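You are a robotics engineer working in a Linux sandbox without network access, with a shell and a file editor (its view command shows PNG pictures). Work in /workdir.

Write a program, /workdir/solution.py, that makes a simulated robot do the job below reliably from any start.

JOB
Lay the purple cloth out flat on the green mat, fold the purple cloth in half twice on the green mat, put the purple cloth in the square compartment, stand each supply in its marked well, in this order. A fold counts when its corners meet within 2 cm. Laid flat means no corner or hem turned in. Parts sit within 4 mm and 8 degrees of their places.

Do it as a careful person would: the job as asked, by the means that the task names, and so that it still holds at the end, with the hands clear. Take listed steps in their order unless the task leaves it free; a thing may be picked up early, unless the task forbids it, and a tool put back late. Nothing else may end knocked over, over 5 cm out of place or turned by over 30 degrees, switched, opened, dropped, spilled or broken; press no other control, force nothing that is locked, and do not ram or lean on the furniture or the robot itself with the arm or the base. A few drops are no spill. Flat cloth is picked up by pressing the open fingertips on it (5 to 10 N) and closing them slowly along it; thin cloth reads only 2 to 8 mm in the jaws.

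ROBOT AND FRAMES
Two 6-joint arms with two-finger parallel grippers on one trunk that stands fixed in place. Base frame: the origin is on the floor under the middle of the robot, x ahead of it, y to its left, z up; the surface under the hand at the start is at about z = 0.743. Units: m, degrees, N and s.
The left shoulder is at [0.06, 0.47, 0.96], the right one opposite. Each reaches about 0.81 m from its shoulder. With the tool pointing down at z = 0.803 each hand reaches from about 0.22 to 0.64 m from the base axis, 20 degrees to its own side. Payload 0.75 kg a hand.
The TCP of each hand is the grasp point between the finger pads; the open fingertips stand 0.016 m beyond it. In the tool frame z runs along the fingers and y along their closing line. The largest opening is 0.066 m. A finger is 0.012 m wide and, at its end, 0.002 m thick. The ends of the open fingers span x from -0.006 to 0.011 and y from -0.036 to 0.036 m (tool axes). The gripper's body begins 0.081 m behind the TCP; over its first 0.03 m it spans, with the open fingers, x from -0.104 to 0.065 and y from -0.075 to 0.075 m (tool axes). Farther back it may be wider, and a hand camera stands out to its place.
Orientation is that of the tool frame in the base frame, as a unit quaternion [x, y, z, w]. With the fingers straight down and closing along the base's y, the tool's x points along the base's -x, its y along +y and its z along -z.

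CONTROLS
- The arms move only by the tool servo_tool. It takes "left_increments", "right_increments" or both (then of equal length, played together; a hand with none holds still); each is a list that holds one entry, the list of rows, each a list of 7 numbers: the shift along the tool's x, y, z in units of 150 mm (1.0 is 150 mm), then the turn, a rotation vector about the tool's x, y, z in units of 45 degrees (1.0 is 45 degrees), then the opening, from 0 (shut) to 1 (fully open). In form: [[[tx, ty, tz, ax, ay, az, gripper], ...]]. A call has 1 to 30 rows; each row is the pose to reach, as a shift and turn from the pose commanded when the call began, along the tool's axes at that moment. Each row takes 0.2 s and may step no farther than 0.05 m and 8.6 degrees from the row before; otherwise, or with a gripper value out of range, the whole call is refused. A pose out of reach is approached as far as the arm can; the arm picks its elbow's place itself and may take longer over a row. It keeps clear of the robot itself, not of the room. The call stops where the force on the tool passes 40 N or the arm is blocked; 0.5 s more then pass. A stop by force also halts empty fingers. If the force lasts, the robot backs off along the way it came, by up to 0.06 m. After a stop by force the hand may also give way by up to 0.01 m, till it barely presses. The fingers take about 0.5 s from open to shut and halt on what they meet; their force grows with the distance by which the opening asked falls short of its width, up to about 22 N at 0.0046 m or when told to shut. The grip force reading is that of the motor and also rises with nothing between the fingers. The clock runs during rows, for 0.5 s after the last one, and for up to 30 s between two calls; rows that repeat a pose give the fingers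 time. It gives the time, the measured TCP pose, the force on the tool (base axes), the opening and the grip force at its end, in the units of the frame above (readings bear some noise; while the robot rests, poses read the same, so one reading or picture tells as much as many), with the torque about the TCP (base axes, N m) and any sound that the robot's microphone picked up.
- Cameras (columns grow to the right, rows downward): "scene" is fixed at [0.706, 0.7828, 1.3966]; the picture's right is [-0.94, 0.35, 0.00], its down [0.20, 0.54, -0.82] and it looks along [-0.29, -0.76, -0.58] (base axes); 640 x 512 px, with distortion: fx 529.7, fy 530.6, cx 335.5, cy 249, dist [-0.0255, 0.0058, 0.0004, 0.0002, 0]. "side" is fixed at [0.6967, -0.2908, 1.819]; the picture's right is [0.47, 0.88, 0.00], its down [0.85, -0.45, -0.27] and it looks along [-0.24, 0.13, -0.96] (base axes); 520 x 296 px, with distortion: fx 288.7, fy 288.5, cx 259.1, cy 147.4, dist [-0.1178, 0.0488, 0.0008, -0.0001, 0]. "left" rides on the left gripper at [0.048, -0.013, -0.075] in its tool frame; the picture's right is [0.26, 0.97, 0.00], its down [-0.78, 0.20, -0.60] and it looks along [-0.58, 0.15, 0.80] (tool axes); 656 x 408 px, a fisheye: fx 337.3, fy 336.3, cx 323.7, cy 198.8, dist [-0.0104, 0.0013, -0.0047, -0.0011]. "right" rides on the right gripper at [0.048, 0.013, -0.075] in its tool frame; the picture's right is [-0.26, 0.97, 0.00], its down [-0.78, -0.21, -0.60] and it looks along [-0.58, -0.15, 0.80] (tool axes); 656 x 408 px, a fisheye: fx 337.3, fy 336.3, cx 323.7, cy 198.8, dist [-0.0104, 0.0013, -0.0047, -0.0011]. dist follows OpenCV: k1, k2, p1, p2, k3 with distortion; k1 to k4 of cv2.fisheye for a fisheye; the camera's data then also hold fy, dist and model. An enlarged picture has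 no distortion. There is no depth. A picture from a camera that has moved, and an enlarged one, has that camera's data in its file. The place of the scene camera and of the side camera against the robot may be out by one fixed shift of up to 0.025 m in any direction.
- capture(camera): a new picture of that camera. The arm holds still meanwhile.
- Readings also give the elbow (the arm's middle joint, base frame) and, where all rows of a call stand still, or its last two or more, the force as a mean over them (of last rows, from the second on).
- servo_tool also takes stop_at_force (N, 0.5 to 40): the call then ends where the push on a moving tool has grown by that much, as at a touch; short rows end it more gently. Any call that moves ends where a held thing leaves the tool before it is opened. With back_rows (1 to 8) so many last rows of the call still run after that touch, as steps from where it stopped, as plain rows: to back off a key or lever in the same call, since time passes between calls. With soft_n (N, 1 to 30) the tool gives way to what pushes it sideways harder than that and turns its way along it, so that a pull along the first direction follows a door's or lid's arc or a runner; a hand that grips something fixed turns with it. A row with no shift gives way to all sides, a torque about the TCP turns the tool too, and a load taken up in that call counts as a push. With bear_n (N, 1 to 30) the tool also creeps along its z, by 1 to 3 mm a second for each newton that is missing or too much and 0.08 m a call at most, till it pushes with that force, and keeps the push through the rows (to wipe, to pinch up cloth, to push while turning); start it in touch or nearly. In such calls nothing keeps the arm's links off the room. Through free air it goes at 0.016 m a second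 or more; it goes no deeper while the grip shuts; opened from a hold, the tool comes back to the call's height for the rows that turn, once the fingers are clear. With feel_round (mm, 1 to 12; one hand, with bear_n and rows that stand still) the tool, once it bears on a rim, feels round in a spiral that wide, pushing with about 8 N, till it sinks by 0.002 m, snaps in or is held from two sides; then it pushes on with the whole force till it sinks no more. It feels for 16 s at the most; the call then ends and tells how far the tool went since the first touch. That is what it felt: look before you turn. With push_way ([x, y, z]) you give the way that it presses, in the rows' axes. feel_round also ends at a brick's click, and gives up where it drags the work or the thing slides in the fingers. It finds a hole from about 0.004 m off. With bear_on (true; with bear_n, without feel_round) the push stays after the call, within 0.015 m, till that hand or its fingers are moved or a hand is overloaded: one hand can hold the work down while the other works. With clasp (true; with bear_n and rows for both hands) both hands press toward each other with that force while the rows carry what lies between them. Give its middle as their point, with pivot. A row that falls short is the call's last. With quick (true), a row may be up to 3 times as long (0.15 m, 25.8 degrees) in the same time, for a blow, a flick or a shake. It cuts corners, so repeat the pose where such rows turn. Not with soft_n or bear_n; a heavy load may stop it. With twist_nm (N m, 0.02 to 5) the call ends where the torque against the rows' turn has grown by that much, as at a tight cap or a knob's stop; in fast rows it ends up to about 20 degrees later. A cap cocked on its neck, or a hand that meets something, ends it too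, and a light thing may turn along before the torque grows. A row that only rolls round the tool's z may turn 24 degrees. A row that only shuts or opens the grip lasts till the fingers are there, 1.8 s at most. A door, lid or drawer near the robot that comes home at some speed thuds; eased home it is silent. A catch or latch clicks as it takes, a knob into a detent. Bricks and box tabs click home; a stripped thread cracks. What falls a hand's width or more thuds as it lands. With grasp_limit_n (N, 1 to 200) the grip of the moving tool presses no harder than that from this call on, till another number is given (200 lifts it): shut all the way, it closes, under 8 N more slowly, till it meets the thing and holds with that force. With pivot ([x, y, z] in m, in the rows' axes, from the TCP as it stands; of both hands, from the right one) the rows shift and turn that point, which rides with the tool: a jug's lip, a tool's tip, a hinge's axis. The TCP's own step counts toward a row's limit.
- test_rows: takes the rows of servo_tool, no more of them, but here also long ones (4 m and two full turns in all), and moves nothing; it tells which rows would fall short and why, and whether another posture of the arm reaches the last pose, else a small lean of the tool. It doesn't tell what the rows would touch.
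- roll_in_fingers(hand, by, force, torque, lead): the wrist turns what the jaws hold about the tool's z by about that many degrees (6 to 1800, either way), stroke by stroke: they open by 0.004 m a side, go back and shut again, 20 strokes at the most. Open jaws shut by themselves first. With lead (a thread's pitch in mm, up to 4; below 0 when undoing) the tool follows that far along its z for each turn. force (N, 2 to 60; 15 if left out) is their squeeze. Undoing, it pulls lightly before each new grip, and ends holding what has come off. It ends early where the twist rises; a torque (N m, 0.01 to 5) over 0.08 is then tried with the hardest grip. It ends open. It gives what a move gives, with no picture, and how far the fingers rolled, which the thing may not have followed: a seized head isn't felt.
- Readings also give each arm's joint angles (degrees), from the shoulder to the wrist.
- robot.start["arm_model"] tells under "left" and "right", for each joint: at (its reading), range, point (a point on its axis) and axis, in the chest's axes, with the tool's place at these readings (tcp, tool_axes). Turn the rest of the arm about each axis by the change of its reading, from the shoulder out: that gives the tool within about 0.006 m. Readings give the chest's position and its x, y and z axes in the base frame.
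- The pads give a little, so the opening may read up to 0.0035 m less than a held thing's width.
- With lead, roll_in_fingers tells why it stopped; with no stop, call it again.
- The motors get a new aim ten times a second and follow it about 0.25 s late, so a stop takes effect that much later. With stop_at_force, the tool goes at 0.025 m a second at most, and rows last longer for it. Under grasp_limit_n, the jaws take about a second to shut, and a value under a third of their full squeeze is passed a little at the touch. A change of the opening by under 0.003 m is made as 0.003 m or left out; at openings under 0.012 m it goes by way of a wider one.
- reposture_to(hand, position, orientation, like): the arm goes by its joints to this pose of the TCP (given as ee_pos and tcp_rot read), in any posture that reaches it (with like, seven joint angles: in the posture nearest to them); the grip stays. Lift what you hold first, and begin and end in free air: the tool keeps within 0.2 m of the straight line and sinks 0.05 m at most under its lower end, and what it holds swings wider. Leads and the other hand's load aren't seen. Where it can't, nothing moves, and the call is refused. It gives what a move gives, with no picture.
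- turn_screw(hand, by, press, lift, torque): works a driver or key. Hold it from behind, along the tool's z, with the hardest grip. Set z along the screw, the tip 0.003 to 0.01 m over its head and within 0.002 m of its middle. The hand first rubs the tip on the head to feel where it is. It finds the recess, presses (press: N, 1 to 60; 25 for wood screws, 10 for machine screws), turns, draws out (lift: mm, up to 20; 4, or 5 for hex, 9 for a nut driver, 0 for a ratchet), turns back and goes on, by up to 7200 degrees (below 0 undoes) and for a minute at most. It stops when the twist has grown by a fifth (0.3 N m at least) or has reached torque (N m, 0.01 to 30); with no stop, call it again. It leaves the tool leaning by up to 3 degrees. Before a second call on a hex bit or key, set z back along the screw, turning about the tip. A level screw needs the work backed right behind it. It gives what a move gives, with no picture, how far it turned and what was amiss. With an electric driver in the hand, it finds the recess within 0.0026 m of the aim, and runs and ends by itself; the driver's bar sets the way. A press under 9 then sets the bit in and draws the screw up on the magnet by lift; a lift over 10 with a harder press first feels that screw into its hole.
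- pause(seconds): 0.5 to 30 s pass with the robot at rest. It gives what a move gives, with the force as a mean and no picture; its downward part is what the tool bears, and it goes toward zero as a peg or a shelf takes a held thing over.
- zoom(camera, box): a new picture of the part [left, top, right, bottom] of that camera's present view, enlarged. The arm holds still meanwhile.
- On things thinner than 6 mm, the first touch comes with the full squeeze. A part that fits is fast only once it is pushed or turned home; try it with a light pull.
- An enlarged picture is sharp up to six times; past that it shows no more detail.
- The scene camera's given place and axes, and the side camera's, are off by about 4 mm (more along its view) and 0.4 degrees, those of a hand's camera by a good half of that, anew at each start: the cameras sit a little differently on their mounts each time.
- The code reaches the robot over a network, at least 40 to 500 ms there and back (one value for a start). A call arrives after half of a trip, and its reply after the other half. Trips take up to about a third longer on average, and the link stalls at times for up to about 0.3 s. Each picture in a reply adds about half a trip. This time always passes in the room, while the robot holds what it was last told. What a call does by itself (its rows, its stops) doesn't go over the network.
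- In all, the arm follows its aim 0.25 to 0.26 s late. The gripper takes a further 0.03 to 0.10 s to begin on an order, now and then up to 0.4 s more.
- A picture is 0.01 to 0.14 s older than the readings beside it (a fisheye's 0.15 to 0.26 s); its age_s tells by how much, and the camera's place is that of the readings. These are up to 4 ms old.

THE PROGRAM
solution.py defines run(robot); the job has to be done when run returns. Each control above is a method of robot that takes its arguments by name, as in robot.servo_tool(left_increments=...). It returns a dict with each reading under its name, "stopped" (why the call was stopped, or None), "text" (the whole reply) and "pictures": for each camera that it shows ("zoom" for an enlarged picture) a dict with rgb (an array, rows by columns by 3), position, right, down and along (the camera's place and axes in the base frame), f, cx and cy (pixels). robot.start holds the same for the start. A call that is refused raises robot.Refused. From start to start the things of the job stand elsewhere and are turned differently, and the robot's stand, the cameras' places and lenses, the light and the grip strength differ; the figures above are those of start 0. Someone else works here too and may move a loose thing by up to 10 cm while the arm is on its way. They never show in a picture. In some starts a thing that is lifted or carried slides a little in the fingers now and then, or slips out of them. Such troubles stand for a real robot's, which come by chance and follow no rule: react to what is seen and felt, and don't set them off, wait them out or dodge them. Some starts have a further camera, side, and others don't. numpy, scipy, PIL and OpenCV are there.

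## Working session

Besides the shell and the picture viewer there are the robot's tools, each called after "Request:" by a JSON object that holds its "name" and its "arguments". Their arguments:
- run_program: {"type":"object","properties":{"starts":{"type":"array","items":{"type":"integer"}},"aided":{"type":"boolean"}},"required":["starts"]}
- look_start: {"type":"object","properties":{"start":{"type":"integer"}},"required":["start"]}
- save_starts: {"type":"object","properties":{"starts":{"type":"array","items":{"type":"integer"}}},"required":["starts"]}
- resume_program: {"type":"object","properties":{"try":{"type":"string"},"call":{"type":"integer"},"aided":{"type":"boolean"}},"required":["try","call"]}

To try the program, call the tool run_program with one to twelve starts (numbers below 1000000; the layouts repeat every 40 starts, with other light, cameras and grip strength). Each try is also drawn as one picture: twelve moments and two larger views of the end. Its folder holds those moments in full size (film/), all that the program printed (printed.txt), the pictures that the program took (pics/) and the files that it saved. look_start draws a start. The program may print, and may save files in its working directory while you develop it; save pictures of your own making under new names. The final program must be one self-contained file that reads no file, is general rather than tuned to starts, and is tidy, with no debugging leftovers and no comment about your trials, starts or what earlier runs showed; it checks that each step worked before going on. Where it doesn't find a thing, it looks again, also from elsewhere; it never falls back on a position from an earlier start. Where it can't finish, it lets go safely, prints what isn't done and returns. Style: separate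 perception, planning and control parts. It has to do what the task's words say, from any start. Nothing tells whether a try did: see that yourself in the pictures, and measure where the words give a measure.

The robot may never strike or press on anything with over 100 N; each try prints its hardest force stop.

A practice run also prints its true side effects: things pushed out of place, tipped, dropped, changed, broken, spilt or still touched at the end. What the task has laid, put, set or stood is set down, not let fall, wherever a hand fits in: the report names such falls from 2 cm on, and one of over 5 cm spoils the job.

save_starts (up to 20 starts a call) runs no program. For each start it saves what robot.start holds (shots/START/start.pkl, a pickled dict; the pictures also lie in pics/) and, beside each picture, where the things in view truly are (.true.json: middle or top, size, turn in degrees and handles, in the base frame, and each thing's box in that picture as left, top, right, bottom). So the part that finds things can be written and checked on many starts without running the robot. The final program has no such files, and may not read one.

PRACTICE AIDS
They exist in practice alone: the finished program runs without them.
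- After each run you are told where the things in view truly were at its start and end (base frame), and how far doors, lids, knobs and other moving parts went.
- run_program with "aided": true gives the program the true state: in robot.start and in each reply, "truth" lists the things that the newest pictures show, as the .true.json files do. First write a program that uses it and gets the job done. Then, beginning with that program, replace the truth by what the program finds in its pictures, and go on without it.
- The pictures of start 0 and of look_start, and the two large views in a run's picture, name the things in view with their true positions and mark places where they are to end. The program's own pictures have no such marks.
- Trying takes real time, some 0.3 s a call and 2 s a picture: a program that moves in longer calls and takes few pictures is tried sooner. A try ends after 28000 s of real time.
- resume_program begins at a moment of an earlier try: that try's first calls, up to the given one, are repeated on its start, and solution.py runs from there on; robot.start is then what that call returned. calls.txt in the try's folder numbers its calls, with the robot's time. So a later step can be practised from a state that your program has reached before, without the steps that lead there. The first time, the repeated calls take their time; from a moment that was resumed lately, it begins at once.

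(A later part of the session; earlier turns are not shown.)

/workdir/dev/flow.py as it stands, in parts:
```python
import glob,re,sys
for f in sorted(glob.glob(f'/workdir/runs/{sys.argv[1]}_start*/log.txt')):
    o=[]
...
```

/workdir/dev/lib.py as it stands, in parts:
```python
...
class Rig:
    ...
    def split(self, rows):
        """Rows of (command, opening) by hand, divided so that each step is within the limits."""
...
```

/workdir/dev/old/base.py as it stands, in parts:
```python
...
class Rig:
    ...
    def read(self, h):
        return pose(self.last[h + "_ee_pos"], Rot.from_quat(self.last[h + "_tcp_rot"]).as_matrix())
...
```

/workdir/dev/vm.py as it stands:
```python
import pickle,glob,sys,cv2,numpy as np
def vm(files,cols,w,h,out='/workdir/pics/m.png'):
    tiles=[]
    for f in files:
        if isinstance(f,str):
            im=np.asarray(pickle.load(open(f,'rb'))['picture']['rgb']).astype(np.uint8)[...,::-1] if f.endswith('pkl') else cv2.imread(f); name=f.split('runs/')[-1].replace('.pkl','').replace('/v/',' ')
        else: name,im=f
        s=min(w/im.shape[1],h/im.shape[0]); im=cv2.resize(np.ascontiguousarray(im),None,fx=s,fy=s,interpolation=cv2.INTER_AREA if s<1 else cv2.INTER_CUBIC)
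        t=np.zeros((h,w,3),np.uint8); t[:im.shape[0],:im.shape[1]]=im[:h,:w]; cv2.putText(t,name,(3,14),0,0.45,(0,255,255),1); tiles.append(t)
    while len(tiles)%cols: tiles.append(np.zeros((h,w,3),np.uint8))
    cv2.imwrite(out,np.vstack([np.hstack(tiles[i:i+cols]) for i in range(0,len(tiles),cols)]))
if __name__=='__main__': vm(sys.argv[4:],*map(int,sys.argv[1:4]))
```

```bash
cd /workdir/dev && python3 vm.py 4 480 380 ../runs/044_start257/d_*.png; for r in 036 037 038 039 040 041 042 043 044; do for d in ../runs/${r}_*; do grep -H -E "RES pinch 2|RES hanging|RES released [0-9]" $d/log.txt | sed 's/.*runs\///; s/\/log.txt//; s/\[#[0-9]* [0-9]*s r[0-9]*\]//' | awk '/pinch 2/{p=1} p' | cut -c1-150; done; done | tail -90
```

```text
038_start245: RES pinch 2 15.0 [3.2, 3.8] [[-136, 94], [-150, 78], [143, 89], [133, 87]]
038_start245: RES hanging [3.2, 3.8] [[-24, 88, -148], [-7, 65, -156], [-3, 77, -157], [39, 76, -139]]
038_start245: RES hanging [2.8, 3.8] [[-16, 99, -142], [5, 75, -150], [-3, 87, -153], [24, 86, -140]]
038_start245: RES released 40 [[-7, 11, 12], [-14, -7, 1], [-4, 3, 4], [26, -7, 1]]
038_start248: RES pinch 2 10.0 [2.7, 3.8] [[-146, 75], [-161, 71], [152, 81], [152, 83]]
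038_start248: RES pinch 2 12.0 [10.2, 2.9] [[-137, 80], [-152, 77], [149, 76], [149, 75]]
038_start248: RES pinch 2 14.0 [3.9, 3.2] [[-138, 73], [-153, 70], [143, 81], [146, 79]]
038_start248: RES hanging [3.6, 3.2] [[-25, 57, -144], [-9, 46, -165], [-4, 39, -168], [27, 52, -157]]
038_start248: RES hanging [3.6, 3.2] [[-30, 70, -138], [-27, 57, -160], [-23, 55, -165], [7, 67, -154]]
038_start248: RES released 23 [[11, 4, 5], [-8, -5, 5], [-10, -6, 3], [6, 6, 2]]
038_start250: RES pinch 2 10.0 [3.7, 2.2] [[-141, 87], [-152, 82], [149, 84], [149, 80]]
038_start250: RES pinch 2 12.0 [7.3, 3.3] [[-128, 86], [-139, 82], [134, 86], [134, 81]]
038_start251: RES pinch 2 15.0 [3.4, 2.9] [[-146, 85], [-152, 86], [145, 83], [142, 85]]
038_start251: RES pinch 2 17.0 [4.5, 4.1] [[-139, 82], [-146, 83], [143, 85], [130, 90]]
038_start251: RES hanging [4.4, 3.9] [[-23, 88, -143], [-10, 85, -159], [2, 75, -158], [8, 91, -146]]
038_start251: RES hanging [4.2, 4.0] [[-41, 95, -138], [-28, 88, -158], [-25, 78, -160], [-21, 95, -142]]
038_start251: RES released 27 [[8, 8, 10], [-8, -1, 2], [-9, -12, 1], [8, 6, 1]]
038_start252: RES pinch 2 10.0 [3.7, 3.7] [[-157, 79], [-162, 74], [150, 88], [141, 90]]
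038_start252: RES hanging [3.5, 3.7] [[-12, 93, -147], [-19, 75, -162], [-1, 97, -144], [14, 93, -139]]
038_start252: RES hanging [3.2, 3.7] [[5, 100, -142], [-1, 78, -163], [13, 94, -151], [34, 87, -142]]
038_start252: RES released 32 [[1, 5, 7], [-14, -16, 13], [5, 6, 6], [9, 5, 3]]
038_start253: RES pinch 2 15.0 [2.5, 3.6] [[-157, 79], [-158, 72], [158, 80], [146, 85]]
038_start253: RES pinch 2 17.0 [9.5, 4.8] [[-152, 79], [-145, 79], [150, 79], [136, 83]]
038_start253: RES pinch 2 19.0 [10.1, 2.2] [[-153, 70], [-146, 71], [146, 80], [133, 84]]
038_start254: RES pinch 2 10.0 [2.7, 3.1] [[-152, 76], [-162, 72], [155, 83], [151, 87]]
038_start254: RES pinch 2 12.0 [2.7, 3.1] [[-153, 76], [-160, 73], [158, 70], [152, 76]]
038_start254: RES pinch 2 14.0 [3.5, 2.7] [[-149, 80], [-154, 81], [149, 82], [128, 95]]
038_start254: RES pinch 2 16.0 [9.0, 9.0] [[-150, 76], [-154, 77], [147, 82], [132, 91]]
038_start254: RES hanging [2.3, 2.7] [[-12, -166, -153], [7, -165, -153], [8, 166, -154], [3, 166, -155]]
038_start254: RES hanging [2.3, 2.7] [[6, -165, -154], [25, -162, -154], [15, 168, -154], [9, 168, -151]]
038_start255: RES pinch 2 15.0 [3.1, 3.3] [[-142, 90], [-155, 80], [143, 92], [138, 93]]
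038_start255: RES pinch 2 17.0 [4.3, 4.1] [[-133, 84], [-146, 76], [133, 84], [122, 87]]
038_start255: RES hanging [4.0, 3.9] [[-32, 95, -121], [-20, 89, -132], [12, 91, -130], [24, 99, -110]]
038_start255: RES hanging [3.9, 3.7] [[-21, 86, -134], [-1, 77, -145], [12, 82, -140], [20, 91, -122]]
038_start255: RES released 36 [[-5, -1, 10], [-12, -8, 6], [-4, -1, 1], [20, 10, 1]]
038_start256: RES pinch 2 10.0 [2.6, 3.3] [[-155, 80], [-166, 74], [154, 84], [146, 94]]
038_start256: RES pinch 2 12.0 [2.6, 6.9] [[-156, 78], [-164, 74], [151, 74], [147, 82]]
038_start256: RES pinch 2 14.0 [4.0, 2.6] [[-150, 83], [-153, 84], [149, 76], [134, 88]]
038_start256: RES pinch 2 16.0 [4.0, 4.0] [[-142, 82], [-143, 83], [134, 81], [119, 92]]
038_start256: RES hanging [4.0, 4.0] [[-21, 83, -144], [-6, 84, -145], [-6, 77, -144], [10, 91, -127]]
038_start256: RES hanging [4.0, 3.0] [[2, 91, -137], [6, 95, -137], [6, 86, -139], [14, 96, -124]]
038_start256: RES released 29 [[-7, 0, 5], [-4, 5, 1], [-6, -10, 1], [19, 5, 1]]
038_start257: RES pinch 2 15.0 [3.6, 3.3] [[-151, 80], [-155, 81], [150, 88], [152, 88]]
038_start257: RES hanging [3.6, 3.3] [[-23, 89, -145], [15, 85, -156], [16, 88, -153], [19, 89, -152]]
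038_start257: RES hanging [3.0, 3.3] [[3, 99, -139], [13, 94, -153], [14, 98, -149], [16, 97, -149]]
038_start257: RES released 10 [[4, 1, 4], [-6, -2, 3], [0, 1, 3], [3, 1, 1]]
038_start259: RES pinch 2 15.0 [3.7, 3.3] [[-154, 78], [-153, 77], [150, 89], [145, 89]]
038_start259: RES hanging [3.6, 3.3] [[-31, 86, -149], [13, 71, -156], [12, 78, -161], [21, 82, -149]]
038_start259: RES hanging [3.3, 3.2] [[-9, 86, -151], [6, 70, -163], [6, 68, -170], [12, 76, -157]]
038_start259: RES released 25 [[5, 10, 15], [-5, -2, 1], [-8, -8, 4], [8, -1, 1]]
038_start259: RES hanging [2.5, 2.4] [[6, -168, -151], [7, -171, -152], [1, 162, -155], [-5, 167, -157]]
038_start259: RES hanging [2.5, 2.4] [[0, -165, -152], [12, -166, -157], [7, 165, -152], [-6, 171, -151]]
038_start259: RES pinch 2 15.0 [3.4, 3.2] [[-151, 83], [-154, 81], [149, 85], [152, 86]]
038_start259: RES hanging [3.4, 3.2] [[-19, 81, -154], [-19, 80, -156], [-12, 78, -155], [16, 88, -152]]
038_start259: RES hanging [3.0, 3.0] [[-3, 99, -139], [1, 94, -150], [12, 94, -150], [15, 101, -146]]
039_start281: RES pinch 2 14.0 62 5.0 [8.6, 3.7] [[-145, 76], [-152, 77], [134, 69], [146, 80]]
039_start281: RES hanging [8.4, 3.7] [[-28, 63, -146], [2, 55, -164], [10, 39, -155], [14, 59, -161]]
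039_start281: RES released 31 [[10, 11, 14], [-7, -2, 1], [-5, -13, 1], [3, 3, 1]]
039_start282: RES pinch 2 14.0 54 0.0 [8.7, 3.0] [[-147, 76], [-155, 78], [143, 88], [147, 88]]
039_start282: RES hanging [8.7, 3.0] [[-18, 92, -138], [-8, 94, -156], [6, 85, -155], [15, 85, -153]]
039_start282: RES released 22 [[9, 5, 10], [-8, 1, 4], [-7, -8, 1], [6, 1, 1]]
039_start284: RES pinch 2 14.0 62 0.0 [8.7, 7.2] [[-140, 80], [-151, 78], [146, 77], [143, 73]]
039_start284: RES hanging [8.7, 3.3] [[-6, 65, -146], [8, 53, -164], [6, 46, -162], [27, 47, -154]]
039_start284: RES released 119 [[29, 54, 2], [-31, -48, -8], [-15, -37, -1], [15, 31, 1]]
039_start287: RES pinch 2 14.0 62 5.0 [9.9, 3.3] [[-145, 70], [-152, 70], [130, 62], [142, 77]]
039_start287: RES hanging [9.9, 3.3] [[-20, 64, -146], [-34, 16, -172], [4, 8, -168], [19, 59, -155]]
039_start287: RES released 114 [[20, 57, 15], [-33, -40, 2], [-5, -54, 6], [18, 38, 9]]
039_start289: RES pinch 2 14.0 58 5.0 [4.0, 3.1] [[-145, 87], [-143, 89], [141, 85], [133, 85]]
039_start289: RES hanging [4.0, 3.1] [[-23, 93, -142], [-1, 89, -142], [2, 62, -158], [13, 74, -140]]
039_start289: RES released 35 [[1, 13, 6], [2, 13, 4], [-11, -19, 3], [7, -6, 1]]
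039_start291: RES pinch 2 14.0 54 5.0 [9.1, 3.6] [[-140, 69], [-151, 68], [144, 85], [148, 86]]
039_start291: RES hanging [9.1, 3.6] [[-35, 69, -134], [-23, 12, -177], [15, 27, -177], [8, 81, -158]]
039_start291: RES released 102 [[29, 37, 5], [-23, -47, -1], [-25, -37, -3], [20, 46, 1]]
039_start292: RES pinch 2 14.0 58 0.0 [8.4, 4.7] [[-142, 73], [-151, 69], [148, 80], [148, 78]]
039_start292: RES hanging [8.4, 4.3] [[-8, 86, -132], [7, 81, -151], [11, 96, -151], [24, 94, -145]]
039_start292: RES released 23 [[11, 1, 12], [-8, -7, 2], [-7, 1, 1], [5, 4, 3]]
039_start294: RES pinch 2 14.0 54 0.0 [3.6, 3.2] [[-143, 66], [-150, 65], [145, 88], [149, 90]]
039_start294: RES hanging [3.6, 3.2] [[-23, 72, -142], [-5, 68, -155], [-4, 79, -156], [19, 85, -156]]
039_start294: RES released 17 [[6, -1, 18], [-4, -7, 5], [-3, 1, 4], [1, 7, 4]]
039_start296: RES pinch 2 14.0 62 0.0 [3.8, 3.2] [[-142, 79], [-139, 79], [140, 76], [126, 74]]
039_start296: RES hanging [3.8, 3.2] [[-19, 86, -137], [-8, 83, -137], [18, 68, -149], [20, 76, -126]]
039_start296: RES released 30 [[3, 6, 25], [-1, 3, 18], [-13, -7, 3], [12, -1, 9]]
039_start297: RES pinch 2 14.0 54 5.0 [4.2, 7.5] [[-145, 85], [-154, 83], [146, 80], [147, 81]]
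039_start297: RES hanging [3.9, 7.5] [[-25, 104, -131], [-5, 102, -151], [8, 78, -153], [14, 81, -148]]
039_start297: RES released 32 [[8, 14, 1], [-6, 11, 1], [-5, -14, 1], [3, -10, 1]]
044_start257: RES pinch 2 15.0 [4.0, 3.3] [[-152, 78], [-157, 78], [150, 89], [151, 89]]
044_start257: RES hanging [4.0, 3.3] [[-23, 84, -148], [11, 80, -159], [12, 83, -155], [14, 84, -154]]
044_start257: RES released 9 [[2, 0, 5], [-5, -1, 3], [-1, 1, 3], [3, 0, 1]]
```

View /workdir/pics/m.png

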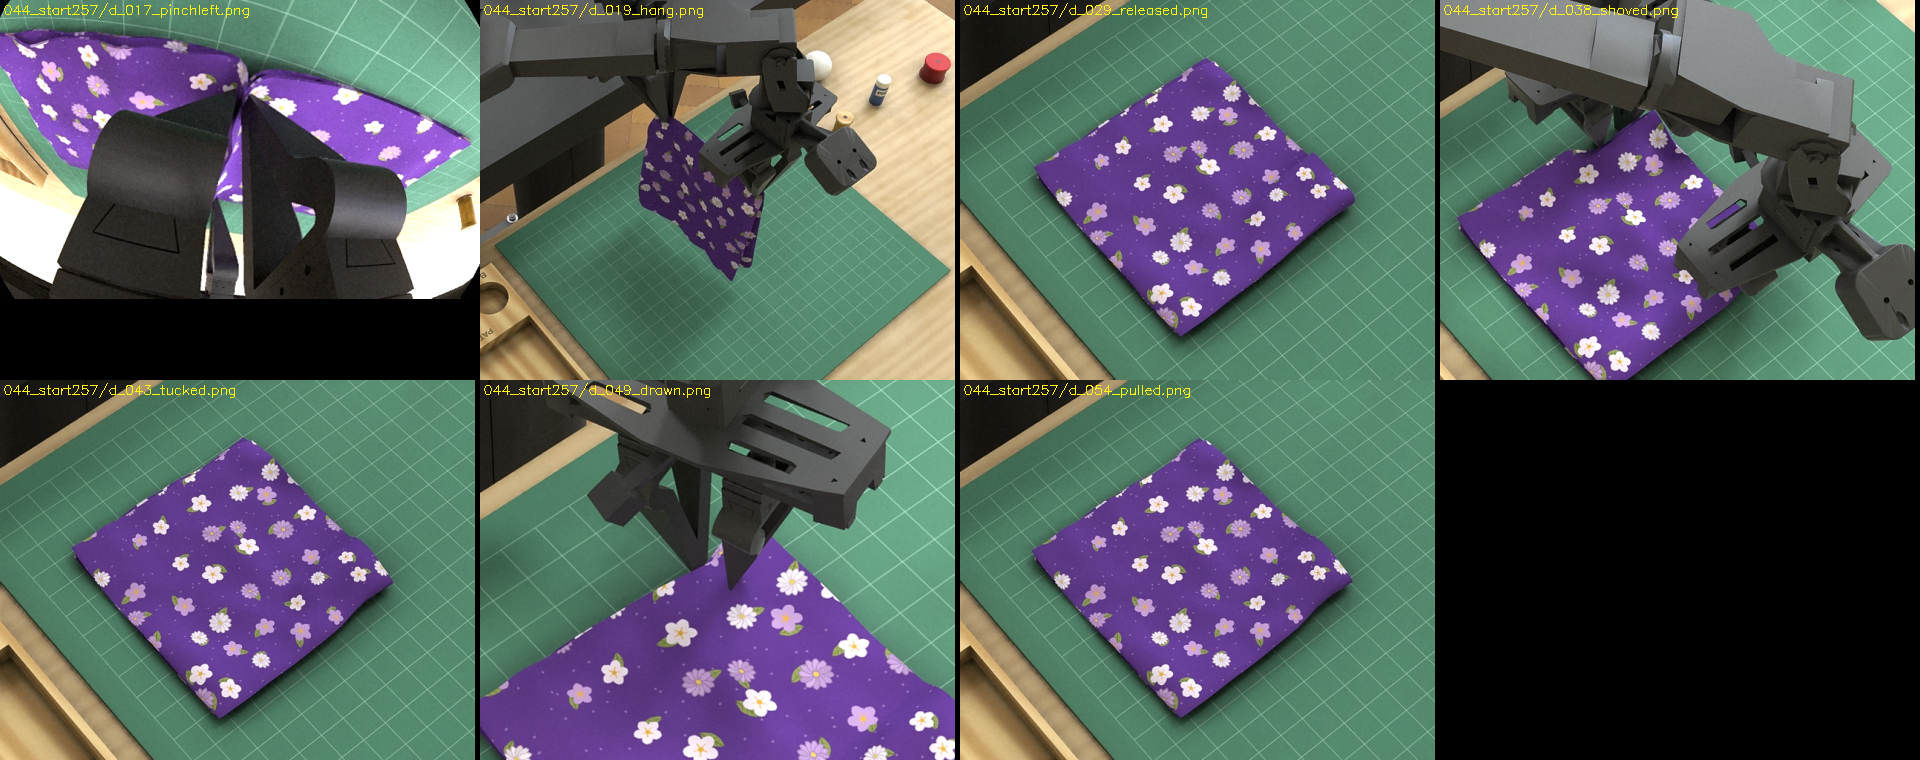

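```bash
cd /workdir/dev; for d in ../runs/03[0-9]_*; do grep -H -E "RES released [0-9]|RES slid [0-9]+ \[\[|RES dragged|RES boxed|RES nipped \[\('r'" $d/log.txt | sed 's/.*runs\///; s/\/log.txt//; s/\[#[0-9]* [0-9]*s r[0-9]*\]//' | awk '/released/{p=1} p' | cut -c1-130 > /tmp/o.txt; grep -q boxed /tmp/o.txt && cat /tmp/o.txt && echo; done
```

```text
034_start120: RES released 68 [[7, 21, 19], [6, 4, 3], [-25, 16, 1], [13, -40, 2]]
034_start120: RES nipped [('r', 2.8, 30, 0)]
034_start120: RES dragged 58 [[17, 16, 26], [9, 3, 12], [-22, 18, 23], [-4, -35, 6]]
034_start120: RES boxed 59 [[17, 14, 21], [8, 3, 7], [-19, 18, 22], [-5, -36, 3]]

034_start121: RES released 48 [[7, 14, 9], [-11, 13, 4], [-13, 2, 3], [16, -27, 1]]
034_start121: RES nipped [('r', 3.0, 30, 0)]
034_start121: RES dragged 47 [[11, 17, 12], [-8, 12, 12], [-10, -2, 14], [7, -29, 3]]
034_start121: RES boxed 46 [[12, 17, 13], [-9, 12, 8], [-10, -1, 9], [7, -28, 4]]

034_start122: RES released 57 [[13, 19, 10], [8, 17, 6], [-25, 2, 1], [4, -37, 4]]
034_start122: RES nipped [('r', 6.9, 30, 0)]
034_start122: RES dragged 48 [[11, 15, 13], [4, 13, 7], [-18, 2, 29], [2, -32, 10]]
034_start122: RES boxed 48 [[11, 15, 12], [4, 14, 7], [-15, 3, 30], [0, -32, 9]]

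034_start123: RES released 175 [[-77, -93, 12], [8, 60, 8], [5, 49, 1], [63, -17, 1]]
034_start123: RES slid 171 [[-41, -112, 12], [-13, 57, 8], [-12, 48, 2], [67, 8, 1]]
034_start123: RES slid 171 [[-30, -116, 12], [-20, 55, 8], [-17, 47, 1], [65, 15, 1]]
034_start123: RES nipped [('r', 0.0, 30, 0)]
034_start123: RES nipped [('r', 1.8, 30, 0)]
034_start123: RES dragged 173 [[-29, -98, 4], [22, 63, 44], [3, 47, 27], [5, -13, -2]]
034_start123: RES boxed 174 [[-25, -100, 3], [19, 63, 44], [2, 48, 27], [3, -12, -2]]

034_start124: RES released 60 [[0, 25, 17], [11, -2, 4], [-26, 7, 1], [15, -31, 1]]
034_start124: RES nipped [('r', 2.9, 30, 0)]
034_start124: RES dragged 50 [[11, 23, 32], [14, -7, 18], [-23, -2, 22], [-3, -15, 3]]
034_start124: RES boxed 50 [[10, 23, 32], [15, -6, 18], [-21, -2, 26], [-3, -14, 3]]

034_start127: RES released 52 [[-20, -2, 8], [6, 18, 8], [29, -19, 2], [-16, 5, 1]]
034_start127: RES nipped [('r', 3.2, 30, 0)]
034_start127: RES dragged 40 [[-12, -7, 35], [18, 16, 23], [4, -8, 10], [-9, -2, 17]]
034_start127: RES boxed 47 [[-9, -8, 41], [22, 18, 18], [-1, -9, 13], [-11, -2, 25]]

035_start165: RES released 99 [[57, 42, 4], [-37, 9, 3], [-2, -32, 9], [-17, -19, 1]]
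035_start165: RES slid 103 [[69, 20, 6], [-34, 20, 3], [-14, -30, 8], [-23, -10, 1]]
035_start165: RES nipped [('r', 2.2, 24, 0)]
035_start165: RES dragged 77 [[44, -12, 4], [-22, 27, 12], [-11, -14, 13], [-12, -1, 3]]
035_start165: RES boxed 73 [[42, -11, 4], [-21, 26, 8], [-10, -15, 13], [-11, -2, 3]]

035_start166: RES released 38 [[21, 6, 11], [-13, -10, 3], [-5, 7, 8], [-4, -4, 1]]
035_start166: RES slid 38 [[22, 2, 11], [-14, -8, 3], [-3, 8, 8], [-4, -2, 1]]
035_start166: RES nipped [('r', 2.5, 30, 0)]
035_start166: RES dragged 39 [[23, 6, 13], [-12, -11, 6], [-4, 6, 11], [-6, -2, 3]]
035_start166: RES boxed 38 [[22, 6, 11], [-12, -11, 5], [-3, 7, 8], [-6, -3, 3]]

035_start177: RES released 114 [[22, 58, 1], [-41, -28, 1], [-12, -51, 1], [32, 21, 12]]
035_start177: RES slid 106 [[23, 54, 1], [-44, -26, 1], [-14, -46, 1], [34, 20, 8]]
035_start177: RES nipped [('r', 2.2, 24, 0)]
035_start177: RES dragged 132 [[42, 56, 7], [-41, -19, 14], [-31, -53, 20], [30, 16, 14]]
035_start177: RES boxed 135 [[46, 56, 4], [-41, -19, 15], [-32, -53, 21], [27, 15, 13]]

036_start203: RES released 26 [[9, 4, 15], [-10, -3, 2], [-9, -9, 1], [9, 9, 1]]
036_start203: RES slid 26 [[9, 5, 15], [-9, -4, 3], [-7, -10, 1], [7, 10, 1]]
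036_start203: RES nipped [('r', 2.9, 30, 0)]
036_start203: RES dragged 23 [[11, 2, 17], [-7, -4, 7], [-6, -9, 4], [2, 12, 3]]
036_start203: RES boxed 25 [[13, 2, 17], [-8, -5, 7], [-6, -9, 4], [1, 12, 3]]

036_start205: RES released 19 [[3, 7, 16], [-8, 6, 10], [-1, -9, 8], [6, -4, 1]]
036_start205: RES slid 19 [[-7, 3, 17], [-5, -9, 10], [9, -1, 8], [3, 7, 1]]
036_start205: RES nipped [('r', 2.3, 24, 0)]
036_start205: RES dragged 92 [[47, -2, 7], [34, -14, 3], [-38, 14, 1], [-45, 3, 4]]
036_start205: RES boxed 91 [[47, -3, 7], [34, -15, 3], [-37, 14, 1], [-44, 4, 4]]

036_start212: RES released 22 [[4, 6, 10], [-9, -7, 7], [-6, -4, 1], [10, 3, 1]]
036_start212: RES slid 21 [[5, 7, 10], [-8, -6, 7], [-6, -3, 1], [10, 4, 1]]
036_start212: RES nipped [('r', 1.8, 24, 0)]
036_start212: RES dragged 64 [[39, 20, 27], [-16, -13, 27], [-16, -6, 23], [-6, -1, 3]]
036_start212: RES boxed 77 [[49, 18, 25], [-21, -13, 23], [-19, -6, 20], [-9, 2, 3]]

038_start245: RES released 40 [[-7, 11, 12], [-14, -7, 1], [-4, 3, 4], [26, -7, 1]]
038_start245: RES slid 39 [[-8, 10, 12], [-13, -8, 1], [-4, 3, 3], [26, -4, 1]]
038_start245: RES nipped [('r', 7.7, 46, 0)]
038_start245: RES slid 39 [[-1, 11, 13], [-16, -8, 1], [-7, 3, 3], [23, -5, 1]]
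038_start245: RES nipped [('r', 3.2, 30, 0)]
038_start245: RES dragged 29 [[10, 11, 16], [-6, -12, 9], [0, 2, 10], [-4, -2, 3]]
038_start245: RES boxed 28 [[10, 10, 16], [-6, -12, 9], [0, 3, 10], [-3, -1, 3]]
038_start245: RES nipped [('r', 2.1, 22, 0)]
038_start245: RES nipped [('r', 2.1, 22, 0)]

038_start251: RES released 27 [[8, 8, 10], [-8, -1, 2], [-9, -12, 1], [8, 6, 1]]
038_start251: RES slid 26 [[8, 8, 11], [-8, -2, 3], [-7, -11, 1], [7, 6, 1]]
038_start251: RES nipped [('r', 2.0, 46, 0)]
038_start251: RES slid 37 [[17, 10, 12], [-10, -3, 4], [-10, -13, 1], [4, 6, 2]]
038_start251: RES nipped [('r', 2.7, 30, 0)]
038_start251: RES dragged 43 [[27, 8, 17], [-9, -4, 12], [-10, -12, 10], [-7, 7, 9]]
038_start251: RES boxed 44 [[26, 10, 16], [-9, -4, 11], [-10, -13, 8], [-6, 6, 7]]
038_start251: RES nipped [('r', 1.9, 22, 0)]

038_start256: RES released 29 [[-7, 0, 5], [-4, 5, 1], [-6, -10, 1], [19, 5, 1]]
038_start256: RES slid 29 [[-6, -1, 5], [-4, 4, 1], [-6, -10, 1], [17, 6, 1]]
038_start256: RES nipped [('r', 4.6, 46, 0)]
038_start256: RES slid 29 [[-4, 1, 5], [-5, 4, 1], [-7, -10, 1], [18, 5, 1]]
038_start256: RES nipped [('r', 2.6, 46, 0)]
038_start256: RES dragged 60 [[27, 0, 14], [24, 5, 10], [-32, -8, 16], [-20, 1, 16]]
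038_start256: RES boxed 68 [[33, 1, 10], [21, 5, 9], [-34, -8, 17], [-21, 1, 16]]

038_start257: RES released 10 [[4, 1, 4], [-6, -2, 3], [0, 1, 3], [3, 1, 1]]
038_start257: RES slid 12 [[5, 1, 4], [-6, -3, 3], [0, 1, 3], [3, 1, 1]]
038_start257: RES nipped [('r', 5.3, 46, 0)]
038_start257: RES slid 19 [[12, 0, 5], [-7, -2, 3], [-3, 1, 3], [-1, 1, 1]]
038_start257: RES nipped [('r', 3.6, 30, 0)]
038_start257: RES dragged 21 [[15, 0, 8], [-4, -3, 7], [-5, 0, 5], [-5, 2, 3]]
038_start257: RES boxed 21 [[15, 1, 9], [-5, -3, 7], [-5, 0, 5], [-5, 2, 3]]
038_start257: RES nipped [('r', 1.7, 22, 0)]

039_start296: RES released 30 [[3, 6, 25], [-1, 3, 18], [-13, -7, 3], [12, -1, 9]]
039_start296: RES slid 30 [[4, 5, 24], [-1, 2, 17], [-13, -8, 3], [11, -1, 9]]
039_start296: RES nipped [('r', 3.0, 31, 0)]
039_start296: RES dragged 27 [[10, 10, 19], [3, 3, 18], [-9, -8, 11], [-4, -5, 10]]
039_start296: RES boxed 39 [[18, 15, 15], [2, 0, 23], [-13, -8, 11], [-8, -5, 10]]
```

```bash
cd /workdir/dev; for d in ../runs/03[5-9]_*; do grep -H -E "RES released|RES pinch 2|RES tilts" $d/log.txt | sed 's/.*runs\///; s/\/log.txt//; s/\[#[0-9]* [0-9]*s r[0-9]*\]//; s/_start/_/; s/ RES//' | awk '/released \[\[/{p=1;n=0; printf "%s |", $0; next} p&&/tilts/&&n==0{printf " %s %s |", $3,$4} p&&/pinch 2/&&n==0{n=1; $1=""; print $0}' | cut -c1-190; done; sed -n 1,200p src/40_arm.py
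```

```text
035_160: released [[-3, -1, 1, 11], [0, -3, 1, 9]] |035_160: released [[-2, -5, 1, 15], [16, -15, 1, 2]] |035_160: released [[24, -33, 1, 23], [-167, -110, 1, 1]] |
035_161: released [[6, -8, 3, 6], [1, -8, 1, 3]] |035_161: released [[-106, -83, 1, 1], [58, 66, 1, 1]] |
035_162: released [[-1, -6, 7, 10], [1, -5, 1, 4]] |035_162: released [[67, 30, 1, 6], [56, 90, 1, 2]] |
035_164: released [[4, 1, 1, 15], [0, 10, 1, 14]] |035_164: released [[73, 101, 1, 1], [48, 98, 12, 1]] |
035_165: released [[2, -9, 1, 1], [17, -19, 1, 9]] |
035_166: released [[3, -20, 1, 4], [-28, -25, 1, 1]] |
035_167: released [[9, -10, 1, 3], [-1, -6, 1, 1]] |035_167: released [[-59, 155, 4, 2], [11, 61, 1, 1]] |
035_168: released [[3, 0, 1, 2], [7, -9, 9, 17]] |
035_169: released [[13, 11, 1, 15], [1, 7, 2, 2]] |035_169: released [[15, 10, 4, 22], [-10, 11, 1, 3]] |
035_177: released [[-7, 5, 1, 4], [4, 6, 6, 5]] |
036_200: released [[-2, 6, 5, 2], [0, 1, 2, 1]] | [24, 2] |
036_201: released [[-1, 1, 2, 1], [0, 1, 8, 1]] | [22, 4] | [0, 0] |
036_202: released [[-4, -8, 4, 1], [-4, -3, 2, 2]] | [24, 2] | [0, 0] |036_202: released [[-4, -2, 2, 1], [-3, -4, 2, 1]] | [24, 2] | [24, 2] |
036_203: released [[1, 2, 12, 1], [-1, 3, 7, 1]] | [22, 4] | [22, 4] |
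036_205: released [[-3, 6, 7, 1], [1, 12, 12, 1]] | [24, 2] |
036_206: released [[-2, 6, 4, 1], [0, 8, 10, 4]] | [22, 4] | [0, 0] |036_206: released [[3, 8, 14, 3], [-16, 5, 10, 9]] | [26, 2] |
036_209: released [[-2, 2, 8, 1], [-15, 20, 5, 8]] | [22, 4] |
036_210: released [[3, 5, 18, 1], [-2, 1, 4, 3]] | [22, 4] |
036_211: released [[1, 0, 3, 1], [1, -10, 15, 3]] | [22, 4] |
036_212: released [[0, -4, 5, 1], [4, -13, 20, 7]] | [24, 2] | [24, 2] |
038_245: released [[-7, -4, 5, 1], [-2, -9, 14, 3]] | [22, 4] | pinch 2 15.0 [3.2, 3.8] [[-136, 94], [-150, 78], [143, 89], [133, 87]]
038_248: released [[1, 10, 5, 1], [0, 4, 3, 1]] | [24, 0] | pinch 2 10.0 [2.7, 3.8] [[-146, 75], [-161, 71], [152, 81], [152, 83]]
038_250: released [[-4, 5, 1, 1], [4, 6, 15, 1]] | [22, 4] | pinch 2 10.0 [3.7, 2.2] [[-141, 87], [-152, 82], [149, 84], [149, 80]]
038_251: released [[1, 6, 10, 1], [-1, 0, 4, 1]] | [22, 4] | pinch 2 15.0 [3.4, 2.9] [[-146, 85], [-152, 86], [145, 83], [142, 85]]
038_252: released [[-1, -5, 2, 1], [-1, -10, 18, 1]] | [24, 2] | pinch 2 10.0 [3.7, 3.7] [[-157, 79], [-162, 74], [150, 88], [141, 90]]
038_253: released [[-2, -6, 8, 5], [-3, -6, 3, 4]] | [28, 4] | pinch 2 15.0 [2.5, 3.6] [[-157, 79], [-158, 72], [158, 80], [146, 85]]
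038_254: released [[-1, 6, 10, 9], [-1, 4, 5, 1]] | [24, 2] | pinch 2 10.0 [2.7, 3.1] [[-152, 76], [-162, 72], [155, 83], [151, 87]]
038_255: released [[2, -3, 10, 1], [-1, -5, 8, 7]] | [22, 4] | pinch 2 15.0 [3.1, 3.3] [[-142, 90], [-155, 80], [143, 92], [138, 93]]
038_256: released [[-1, 2, 3, 1], [-2, 5, 6, 1]] | [22, 4] | pinch 2 10.0 [2.6, 3.3] [[-155, 80], [-166, 74], [154, 84], [146, 94]]
038_257: released [[-1, 6, 3, 1], [1, 3, 4, 1]] | [22, 4] | pinch 2 15.0 [3.6, 3.3] [[-151, 80], [-155, 81], [150, 88], [152, 88]]
038_258: released [[-2, 6, 1, 1], [2, 1, 6, 1]] | [22, 4] |
038_259: released [[-1, -2, 10, 1], [0, -5, 3, 1]] | [22, 4] | pinch 2 15.0 [3.7, 3.3] [[-154, 78], [-153, 77], [150, 89], [145, 89]]
038_259: released [[-1, 3, 5, 5], [-2, 4, 2, 1]] | [22, 4] | pinch 2 15.0 [3.4, 3.2] [[-151, 83], [-154, 81], [149, 85], [152, 86]]
039_281: released [[3, 5, 13, 1], [-11, 12, 10, 9]] | [24, 2] | pinch 2 14.0 62 5.0 [8.6, 3.7] [[-145, 76], [-152, 77], [134, 69], [146, 80]]
039_282: released [[3, 6, 11, 2], [0, 3, 7, 1]] | [22, 4] | pinch 2 14.0 54 0.0 [8.7, 3.0] [[-147, 76], [-155, 78], [143, 88], [147, 88]]
039_283: released [[1, -9, 14, 1], [-13, -14, 15, 1]] |
039_284: released [[0, 8, 4, 1], [5, 1, 18, 1]] | [24, 2] | pinch 2 14.0 62 0.0 [8.7, 7.2] [[-140, 80], [-151, 78], [146, 77], [143, 73]]
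039_287: released [[3, 5, 16, 2], [-17, 12, 6, 1]] | [24, 2] | pinch 2 14.0 62 5.0 [9.9, 3.3] [[-145, 70], [-152, 70], [130, 62], [142, 77]]
039_289: released [[2, -3, 7, 5], [0, -6, 5, 1]] | [24, 2] | pinch 2 14.0 58 5.0 [4.0, 3.1] [[-145, 87], [-143, 89], [141, 85], [133, 85]]
039_291: released [[0, 10, 10, 1], [-1, 4, 7, 4]] | [22, 4] | pinch 2 14.0 54 5.0 [9.1, 3.6] [[-140, 69], [-151, 68], [144, 85], [148, 86]]
039_292: released [[-2, 6, 6, 1], [1, 1, 4, 3]] | [24, 2] | pinch 2 14.0 58 0.0 [8.4, 4.7] [[-142, 73], [-151, 69], [148, 80], [148, 78]]
039_294: released [[2, 2, 12, 1], [-3, 4, 2, 1]] | [22, 4] | pinch 2 14.0 54 0.0 [3.6, 3.2] [[-143, 66], [-150, 65], [145, 88], [149, 90]]
039_296: released [[0, -4, 15, 11], [3, -13, 10, 10]] | [22, 4] | pinch 2 14.0 62 0.0 [3.8, 3.2] [[-142, 79], [-139, 79], [140, 76], [126, 74]]
039_297: released [[1, 2, 3, 1], [-1, 1, 8, 2]] | [22, 4] | pinch 2 14.0 54 5.0 [4.2, 7.5] [[-145, 85], [-154, 83], [146, 80], [147, 81]]
# ======================================================================================
# Planning: the arms' kinematics and reach
# ======================================================================================

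FULL_OPENING = 0.066
LOWEST_ELBOW = math.radians(12.5)
MOST_ROLL = 155.0
PLATFORM_FRONT = 0.17
PLATFORM_ROOM = 0.022
HAND_ROOM = 0.015

# Spheres that cover the gripper: the centre from the fingertips in tool axes, and the radius.
HAND_SPHERES = np.array([[0.0, 0.0, -0.035, 0.028], [0.0, 0.035, -0.075, 0.025], [0.0, -0.035, -0.075, 0.025],
                         [0.0, 0.05, -0.125, 0.035], [0.0, -0.05, -0.125, 0.035], [-0.08, 0.0, -0.125, 0.035],
                         [0.04, 0.0, -0.11, 0.03], [0.0, 0.0, -0.165, 0.045], [0.0, 0.0, -0.215, 0.04]])


class Arm:
    """One arm's geometry, and a learnt model of how its true pose differs from its readings."""

    def __init__(self, model, chest):
        points = carry(chest, np.array(model["point"]))
        self.shoulder = points[1]
        self.upper = length(points[3] - points[1])
        self.fore = length(points[5] - points[3])
        self.hand = length(carry(chest, np.array(model["tcp"])) - points[5])
        self.reach = self.upper + self.fore - 0.014
        self.tip = pose(TIP)
        self.information = np.eye(18)
        self.error = np.zeros(18)

    def jacobian(self, tool):
        """The tool's twist per radian of each joint, in the elbow-up posture."""
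        wrist = tool[:3, 3] - self.hand * tool[:3, 2]
        out = wrist - self.shoulder
        span = min(length(out), self.upper + self.fore - 0.004)
        hinge = unit(np.cross(UP, out))
        rise = math.acos((span ** 2 + self.upper ** 2 - self.fore ** 2) / (2 * span * self.upper))
        elbow = self.shoulder + turn(-hinge * rise) @ unit(out) * self.upper
        forearm = unit(wrist - elbow)
        axes = np.array([UP, hinge, hinge, forearm, unit(np.cross(forearm, tool[:3, 2])), tool[:3, 2]])
        pivots = np.array([self.shoulder, self.shoulder, elbow, wrist, wrist, wrist])
        return np.vstack([np.cross(axes, tool[:3, 3] - pivots).T, axes.T])

    def error_basis(self, tool):
        """Twists from one standard deviation of each joint offset, tool offset and base offset."""
        zero, one, axes = np.zeros((3, 3)), np.eye(3), tool[:3, :3]
        lever = np.cross(one, tool[:3, 3] - self.shoulder).T
        return np.hstack([self.jacobian(tool) * [0.01, 0.01, 0.015, 0.04, 0.03, 0.04],
                          np.vstack([axes, zero]) * 0.005, np.vstack([zero, axes]) * 0.01,
                          np.vstack([one, zero]) * 0.02, np.vstack([lever, one]) * 0.015])

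    def correction(self, reading):
        return nudge(self.error_basis(reading) @ self.error, reading[:3, 3])

    def certainty(self, reading):
        basis = self.error_basis(reading)
        spread = basis @ np.linalg.solve(self.information, basis.T)
        return np.linalg.inv(spread + np.linalg.inv(twist_prior(0.001, 0.2)))

    def learn(self, reading, twist, information):
        """Take in a sighting that found the corrected pose still off by `twist`."""
        basis = self.error_basis(reading)
        total = twist_between(reading, nudge(twist, reading[:3, 3]) @ self.correction(reading) @ reading)
        noise = np.linalg.inv(information + twist_prior(0.1, 20)) + np.linalg.inv(twist_prior(0.00025, 0.06))
        weighted = basis.T @ np.linalg.inv(noise)
        self.information += weighted @ basis
        self.error += np.linalg.solve(self.information, weighted @ (total - basis @ self.error))

    def tips_at(self, reading):
        return self.correction(reading) @ reading @ self.tip

    def reading_for(self, tips):
        tool = tips @ np.linalg.inv(self.tip)
        reading = tool
        for _ in range(3):
            reading = np.linalg.inv(self.correction(reading)) @ tool
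        return reading

    def azimuth(self, point):
        return bearing(np.asarray(point)[:2] - self.shoulder[:2])

    def wrist(self, tips):
        """Where the joint readings have the wrist at this fingertip pose."""
        return carry(self.reading_for(tips), [0.0, 0.0, -self.hand])

    def slack(self, wrists):
        """How much farther out the wrist could be, given the arm's length and the shoulder's range."""
        out = wrists - self.shoulder
        r, z = length(out[..., :2]), out[..., 2]
        from_elbow = np.hypot(r - self.upper * math.cos(LOWEST_ELBOW), z - self.upper * math.sin(LOWEST_ELBOW))
        low = z < r * math.tan(LOWEST_ELBOW)
        return np.minimum(self.reach - np.hypot(r, z), np.where(low, self.fore - from_elbow, 1.0))

    def within_reach(self, tips, toward=None, most=80.0):
        """The pose with its tips swung toward a bearing just as far as the reach demands; or None."""
        point, wrist = tips[:3, 3], self.wrist(tips)
        if self.slack(wrist) >= -0.002:
            return tips
        hinge = np.cross(heading(self.azimuth(point) if toward is None else toward), UP)
        swings = turn(np.radians(np.arange(0.0, most + 0.1, 0.5))[:, None] * hinge)
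        backs = swings @ tips[:3, 2] * -(self.hand + TIP[2])
        best = 0
        for _ in range(2):
            best = np.minimum(self.slack(wrist + backs - backs[best]), 0.0).argmax()
            found = pose(point, swings[best] @ tips[:3, :3])
            wrist = self.wrist(found)
        return found if self.slack(wrist) >= -0.002 else None

    def reaching(self, point, yaw=None, least_tilt=0.0):
        """A fingertip pose in free air, at the point or else as near to it as the arm gets."""
        outward = self.azimuth(point)
        axes = tool_axes(outward if yaw is None else yaw, least_tilt, outward)
        most = np.interp(point[2] - MAT_Z, [0.0, 0.12], [42.0, 68.0]) - least_tilt
        for short in np.arange(0.0, 0.5, 0.005):
            found = self.within_reach(pose(point - short * heading(outward), axes), most=max(most, 0.0))
            if found is not None:
                return self.off_platform(found)
        raise Setback("a place is out of reach")

    def level_pose(self, point, yaw, least_tilt=0.0):
        """A pose with both fingertips at the point's height that the arm reaches, clear of its platform; or None."""
        outward = self.azimuth(point)
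        tips = self.within_reach(pose(point, tool_axes(yaw, least_tilt)), outward + wrap(yaw - outward, 180.0),
                                 43.0 - least_tilt)
        if tips is None or abs(wrap(yaw - outward)) > MOST_ROLL:
            return None
        tips = self.off_platform(tips, 180.0 + wrap(yaw, 180.0))
        return tips if self.room_from_platform(tips) > PLATFORM_ROOM else None

    def manages(self, tips):
        """Whether the arm can take this very pose."""
        outward, (yaw, lean) = self.azimuth(tips[:3, 3]), yaw_and_lean(tips[:3, :3])
        return (self.slack(self.wrist(tips)) >= -0.002 and abs(wrap(yaw - outward)) < MOST_ROLL and length(lean) < 50
                and lean @ heading(outward) > -25 and self.room_from_platform(tips) > PLATFORM_ROOM)

    def straight_way(self, start, end, count):
        """Poses on the straight way between two, within reach and with the wrist rolling within its range."""
        ends = []
        for t in (start, end):
            yaw, lean = yaw_and_lean(t[:3, :3])
            outward = self.azimuth(t[:3, 3])
            ends.append(np.array([*t[:3, 3], outward + wrap(yaw - outward), *lean[:2]]))
        way = [pose(v[:3], tool_axes(v[3], length(v[4:]), bearing(v[4:]))) for v in np.linspace(*ends, count + 1)[1:]]
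        reached = [self.within_reach(t, most=30.0) for t in way[:-1]]
        return [t if r is None else r for t, r in zip(way, reached)] + [end]

    def spheres(self, tips):
        """Spheres that cover the gripper and the forearm."""
        wrist = carry(tips, HAND_SPHERES[-1, :3])
        back = unit(0.3 * UP - heading(self.azimuth(wrist)))
        centres = np.vstack([carry(tips, HAND_SPHERES[:, :3]), wrist + np.outer([0.06, 0.12, 0.18, 0.24], back)])
        return centres, np.append(HAND_SPHERES[:, 3], [0.04] * 4)

    def room_from_platform(self, tips):
        """The gripper's distance from the platform that carries the arms."""
        beyond = carry(self.reading_for(tips) @ self.tip, HAND_SPHERES[:, :3]) - self.shoulder - [0.11, 0.0, -0.125]
        return (length(np.maximum(beyond[:, ::2], 0.0)) - HAND_SPHERES[:, 3]).min()

    def off_platform(self, tips, toward=180.0):
        """The pose with its tips swung toward a bearing just as far as the platform demands."""
        poses = (swung(tips, toward, tilt) for tilt in range(0, 31, 2))
        return next((t for t in poses if self.room_from_platform(t) > PLATFORM_ROOM), tips)


def room_between(arms, poses):
    (a, a_radii), (b, b_radii) = (arms[h].spheres(poses[h]) for h in HANDS)
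    return (length(a[:, None] - b) - a_radii[:, None] - b_radii).min()
```

```bash
cd /workdir/dev; grep -n "TIP\b" src/10_geometry.py src/20_view.py | head; sed -n '/^def tool_axes/,/^def yaw_and/p' src/10_geometry.py; python3 - <<'E'
import glob,re,numpy as np
r={1:[],2:[]}
for f in sorted(glob.glob('/workdir/runs/03[6-9]_*/log.txt')):
    L=open(f).read().split('\n'); t=None
    for l in L:
        m=re.search(r'RES tilts \[(\d+), (\d+)\]',l)
        if m: t=int(m[1]),int(m[2])
        m=re.search(r"force \{'l': \[(.*?)\], 'r': \[(.*?)\]\}",l)
        if m and t:
            r[1+(t[0]>18 and t[1]<8)].append([*t,*map(float,m[1].split(',')),*map(float,m[2].split(','))]); t=None
np.set_printoptions(precision=1,suppress=True)
for k in r:
    a=np.array(r[k]); print(k,len(a),a.mean(0),a.std(0))
E
grep -h " T " ../runs/04[0-2]_*/log.txt | cut -c1-200 | head -20; grep -h "  edge" ../runs/03[89]_*/log.txt | awk '{print $NF}' | sort -n | uniq -c | tr '\n' ' '
```

```text
src/20_view.py:135:TIP = np.array([0.0033, 0.0, 0.017])
def tool_axes(yaw=0.0, tilt=0.0, toward=None):
    """Fingers down, the camera facing `yaw`, the tips then swung by `tilt` toward a bearing."""
    down = turn(UP * math.radians(yaw)) @ np.diag([-1.0, 1.0, -1.0])
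    way = heading(yaw if toward is None else toward)
    return turn(np.cross(way, UP) * math.radians(tilt)) @ down


def swung(tips, toward, degrees):
    """The pose turned about its fingertips so that they point more toward a bearing."""
    return pose(tips[:3, 3], turn(np.cross(heading(toward), UP) * math.radians(degrees)) @ tips[:3, :3])


def tilt_of(axis):
    """The angle between a unit vector and the vertical, in degrees."""
    return math.degrees(math.acos(min(abs(axis[2]), 1.0)))


def yaw_and_lean(axes):
1 38 [ 0.   0.   0.4 -0.5  1.5  0.4  0.4  1.4] [0.  0.  0.7 0.6 0.5 0.7 0.8 0.4]
2 46 [23.1  3.   0.1 -1.6  4.9  0.8  0.4  1.6] [1.4 1.2 0.7 0.7 0.7 0.7 0.6 0.5]
[#13 197s r568] RES touch [46.2, 46.2] d 136 z [4, 1] T -1 [[-165, 86, -1], [-170, 86, -3], [168, 82, -3], [171, 81, 0]]
[#15 205s r637] RES shut [5.0, 3.3] d 135 z [4, 1] T 1 [[-149, 86, -1], [-154, 86, -3], [152, 85, -3], [154, 85, 0]]
[#17 206s r650] RES eased [4.3, 3.3] d 135 z [4, 2] T 1 [[-150, 87, -2], [-155, 87, -4], [152, 84, -3], [153, 84, 0]]
[#19 209s r682] RES up [2.3, 3.3] d 124 z [176, 176] T 0 [[-34, 72, -144], [-38, 34, -175], [33, 28, -175], [13, 81, -153]]
[#21 215s r752] RES swung [2.3, 3.3] d 127 z [177, 175] T 5 [[2, 80, -147], [29, 14, -177], [78, -20, -175], [6, 74, -156]]
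      1 -20       1 -18       1 -15       1 -10       2 -9       1 -8       2 -7       6 -4       7 -3      11 -2      21 -1      51 0       1 None      53 1      44 2      12 3       7 4       3 5       2 6       2 7       2 8       1 11       2 15       1 17 
```

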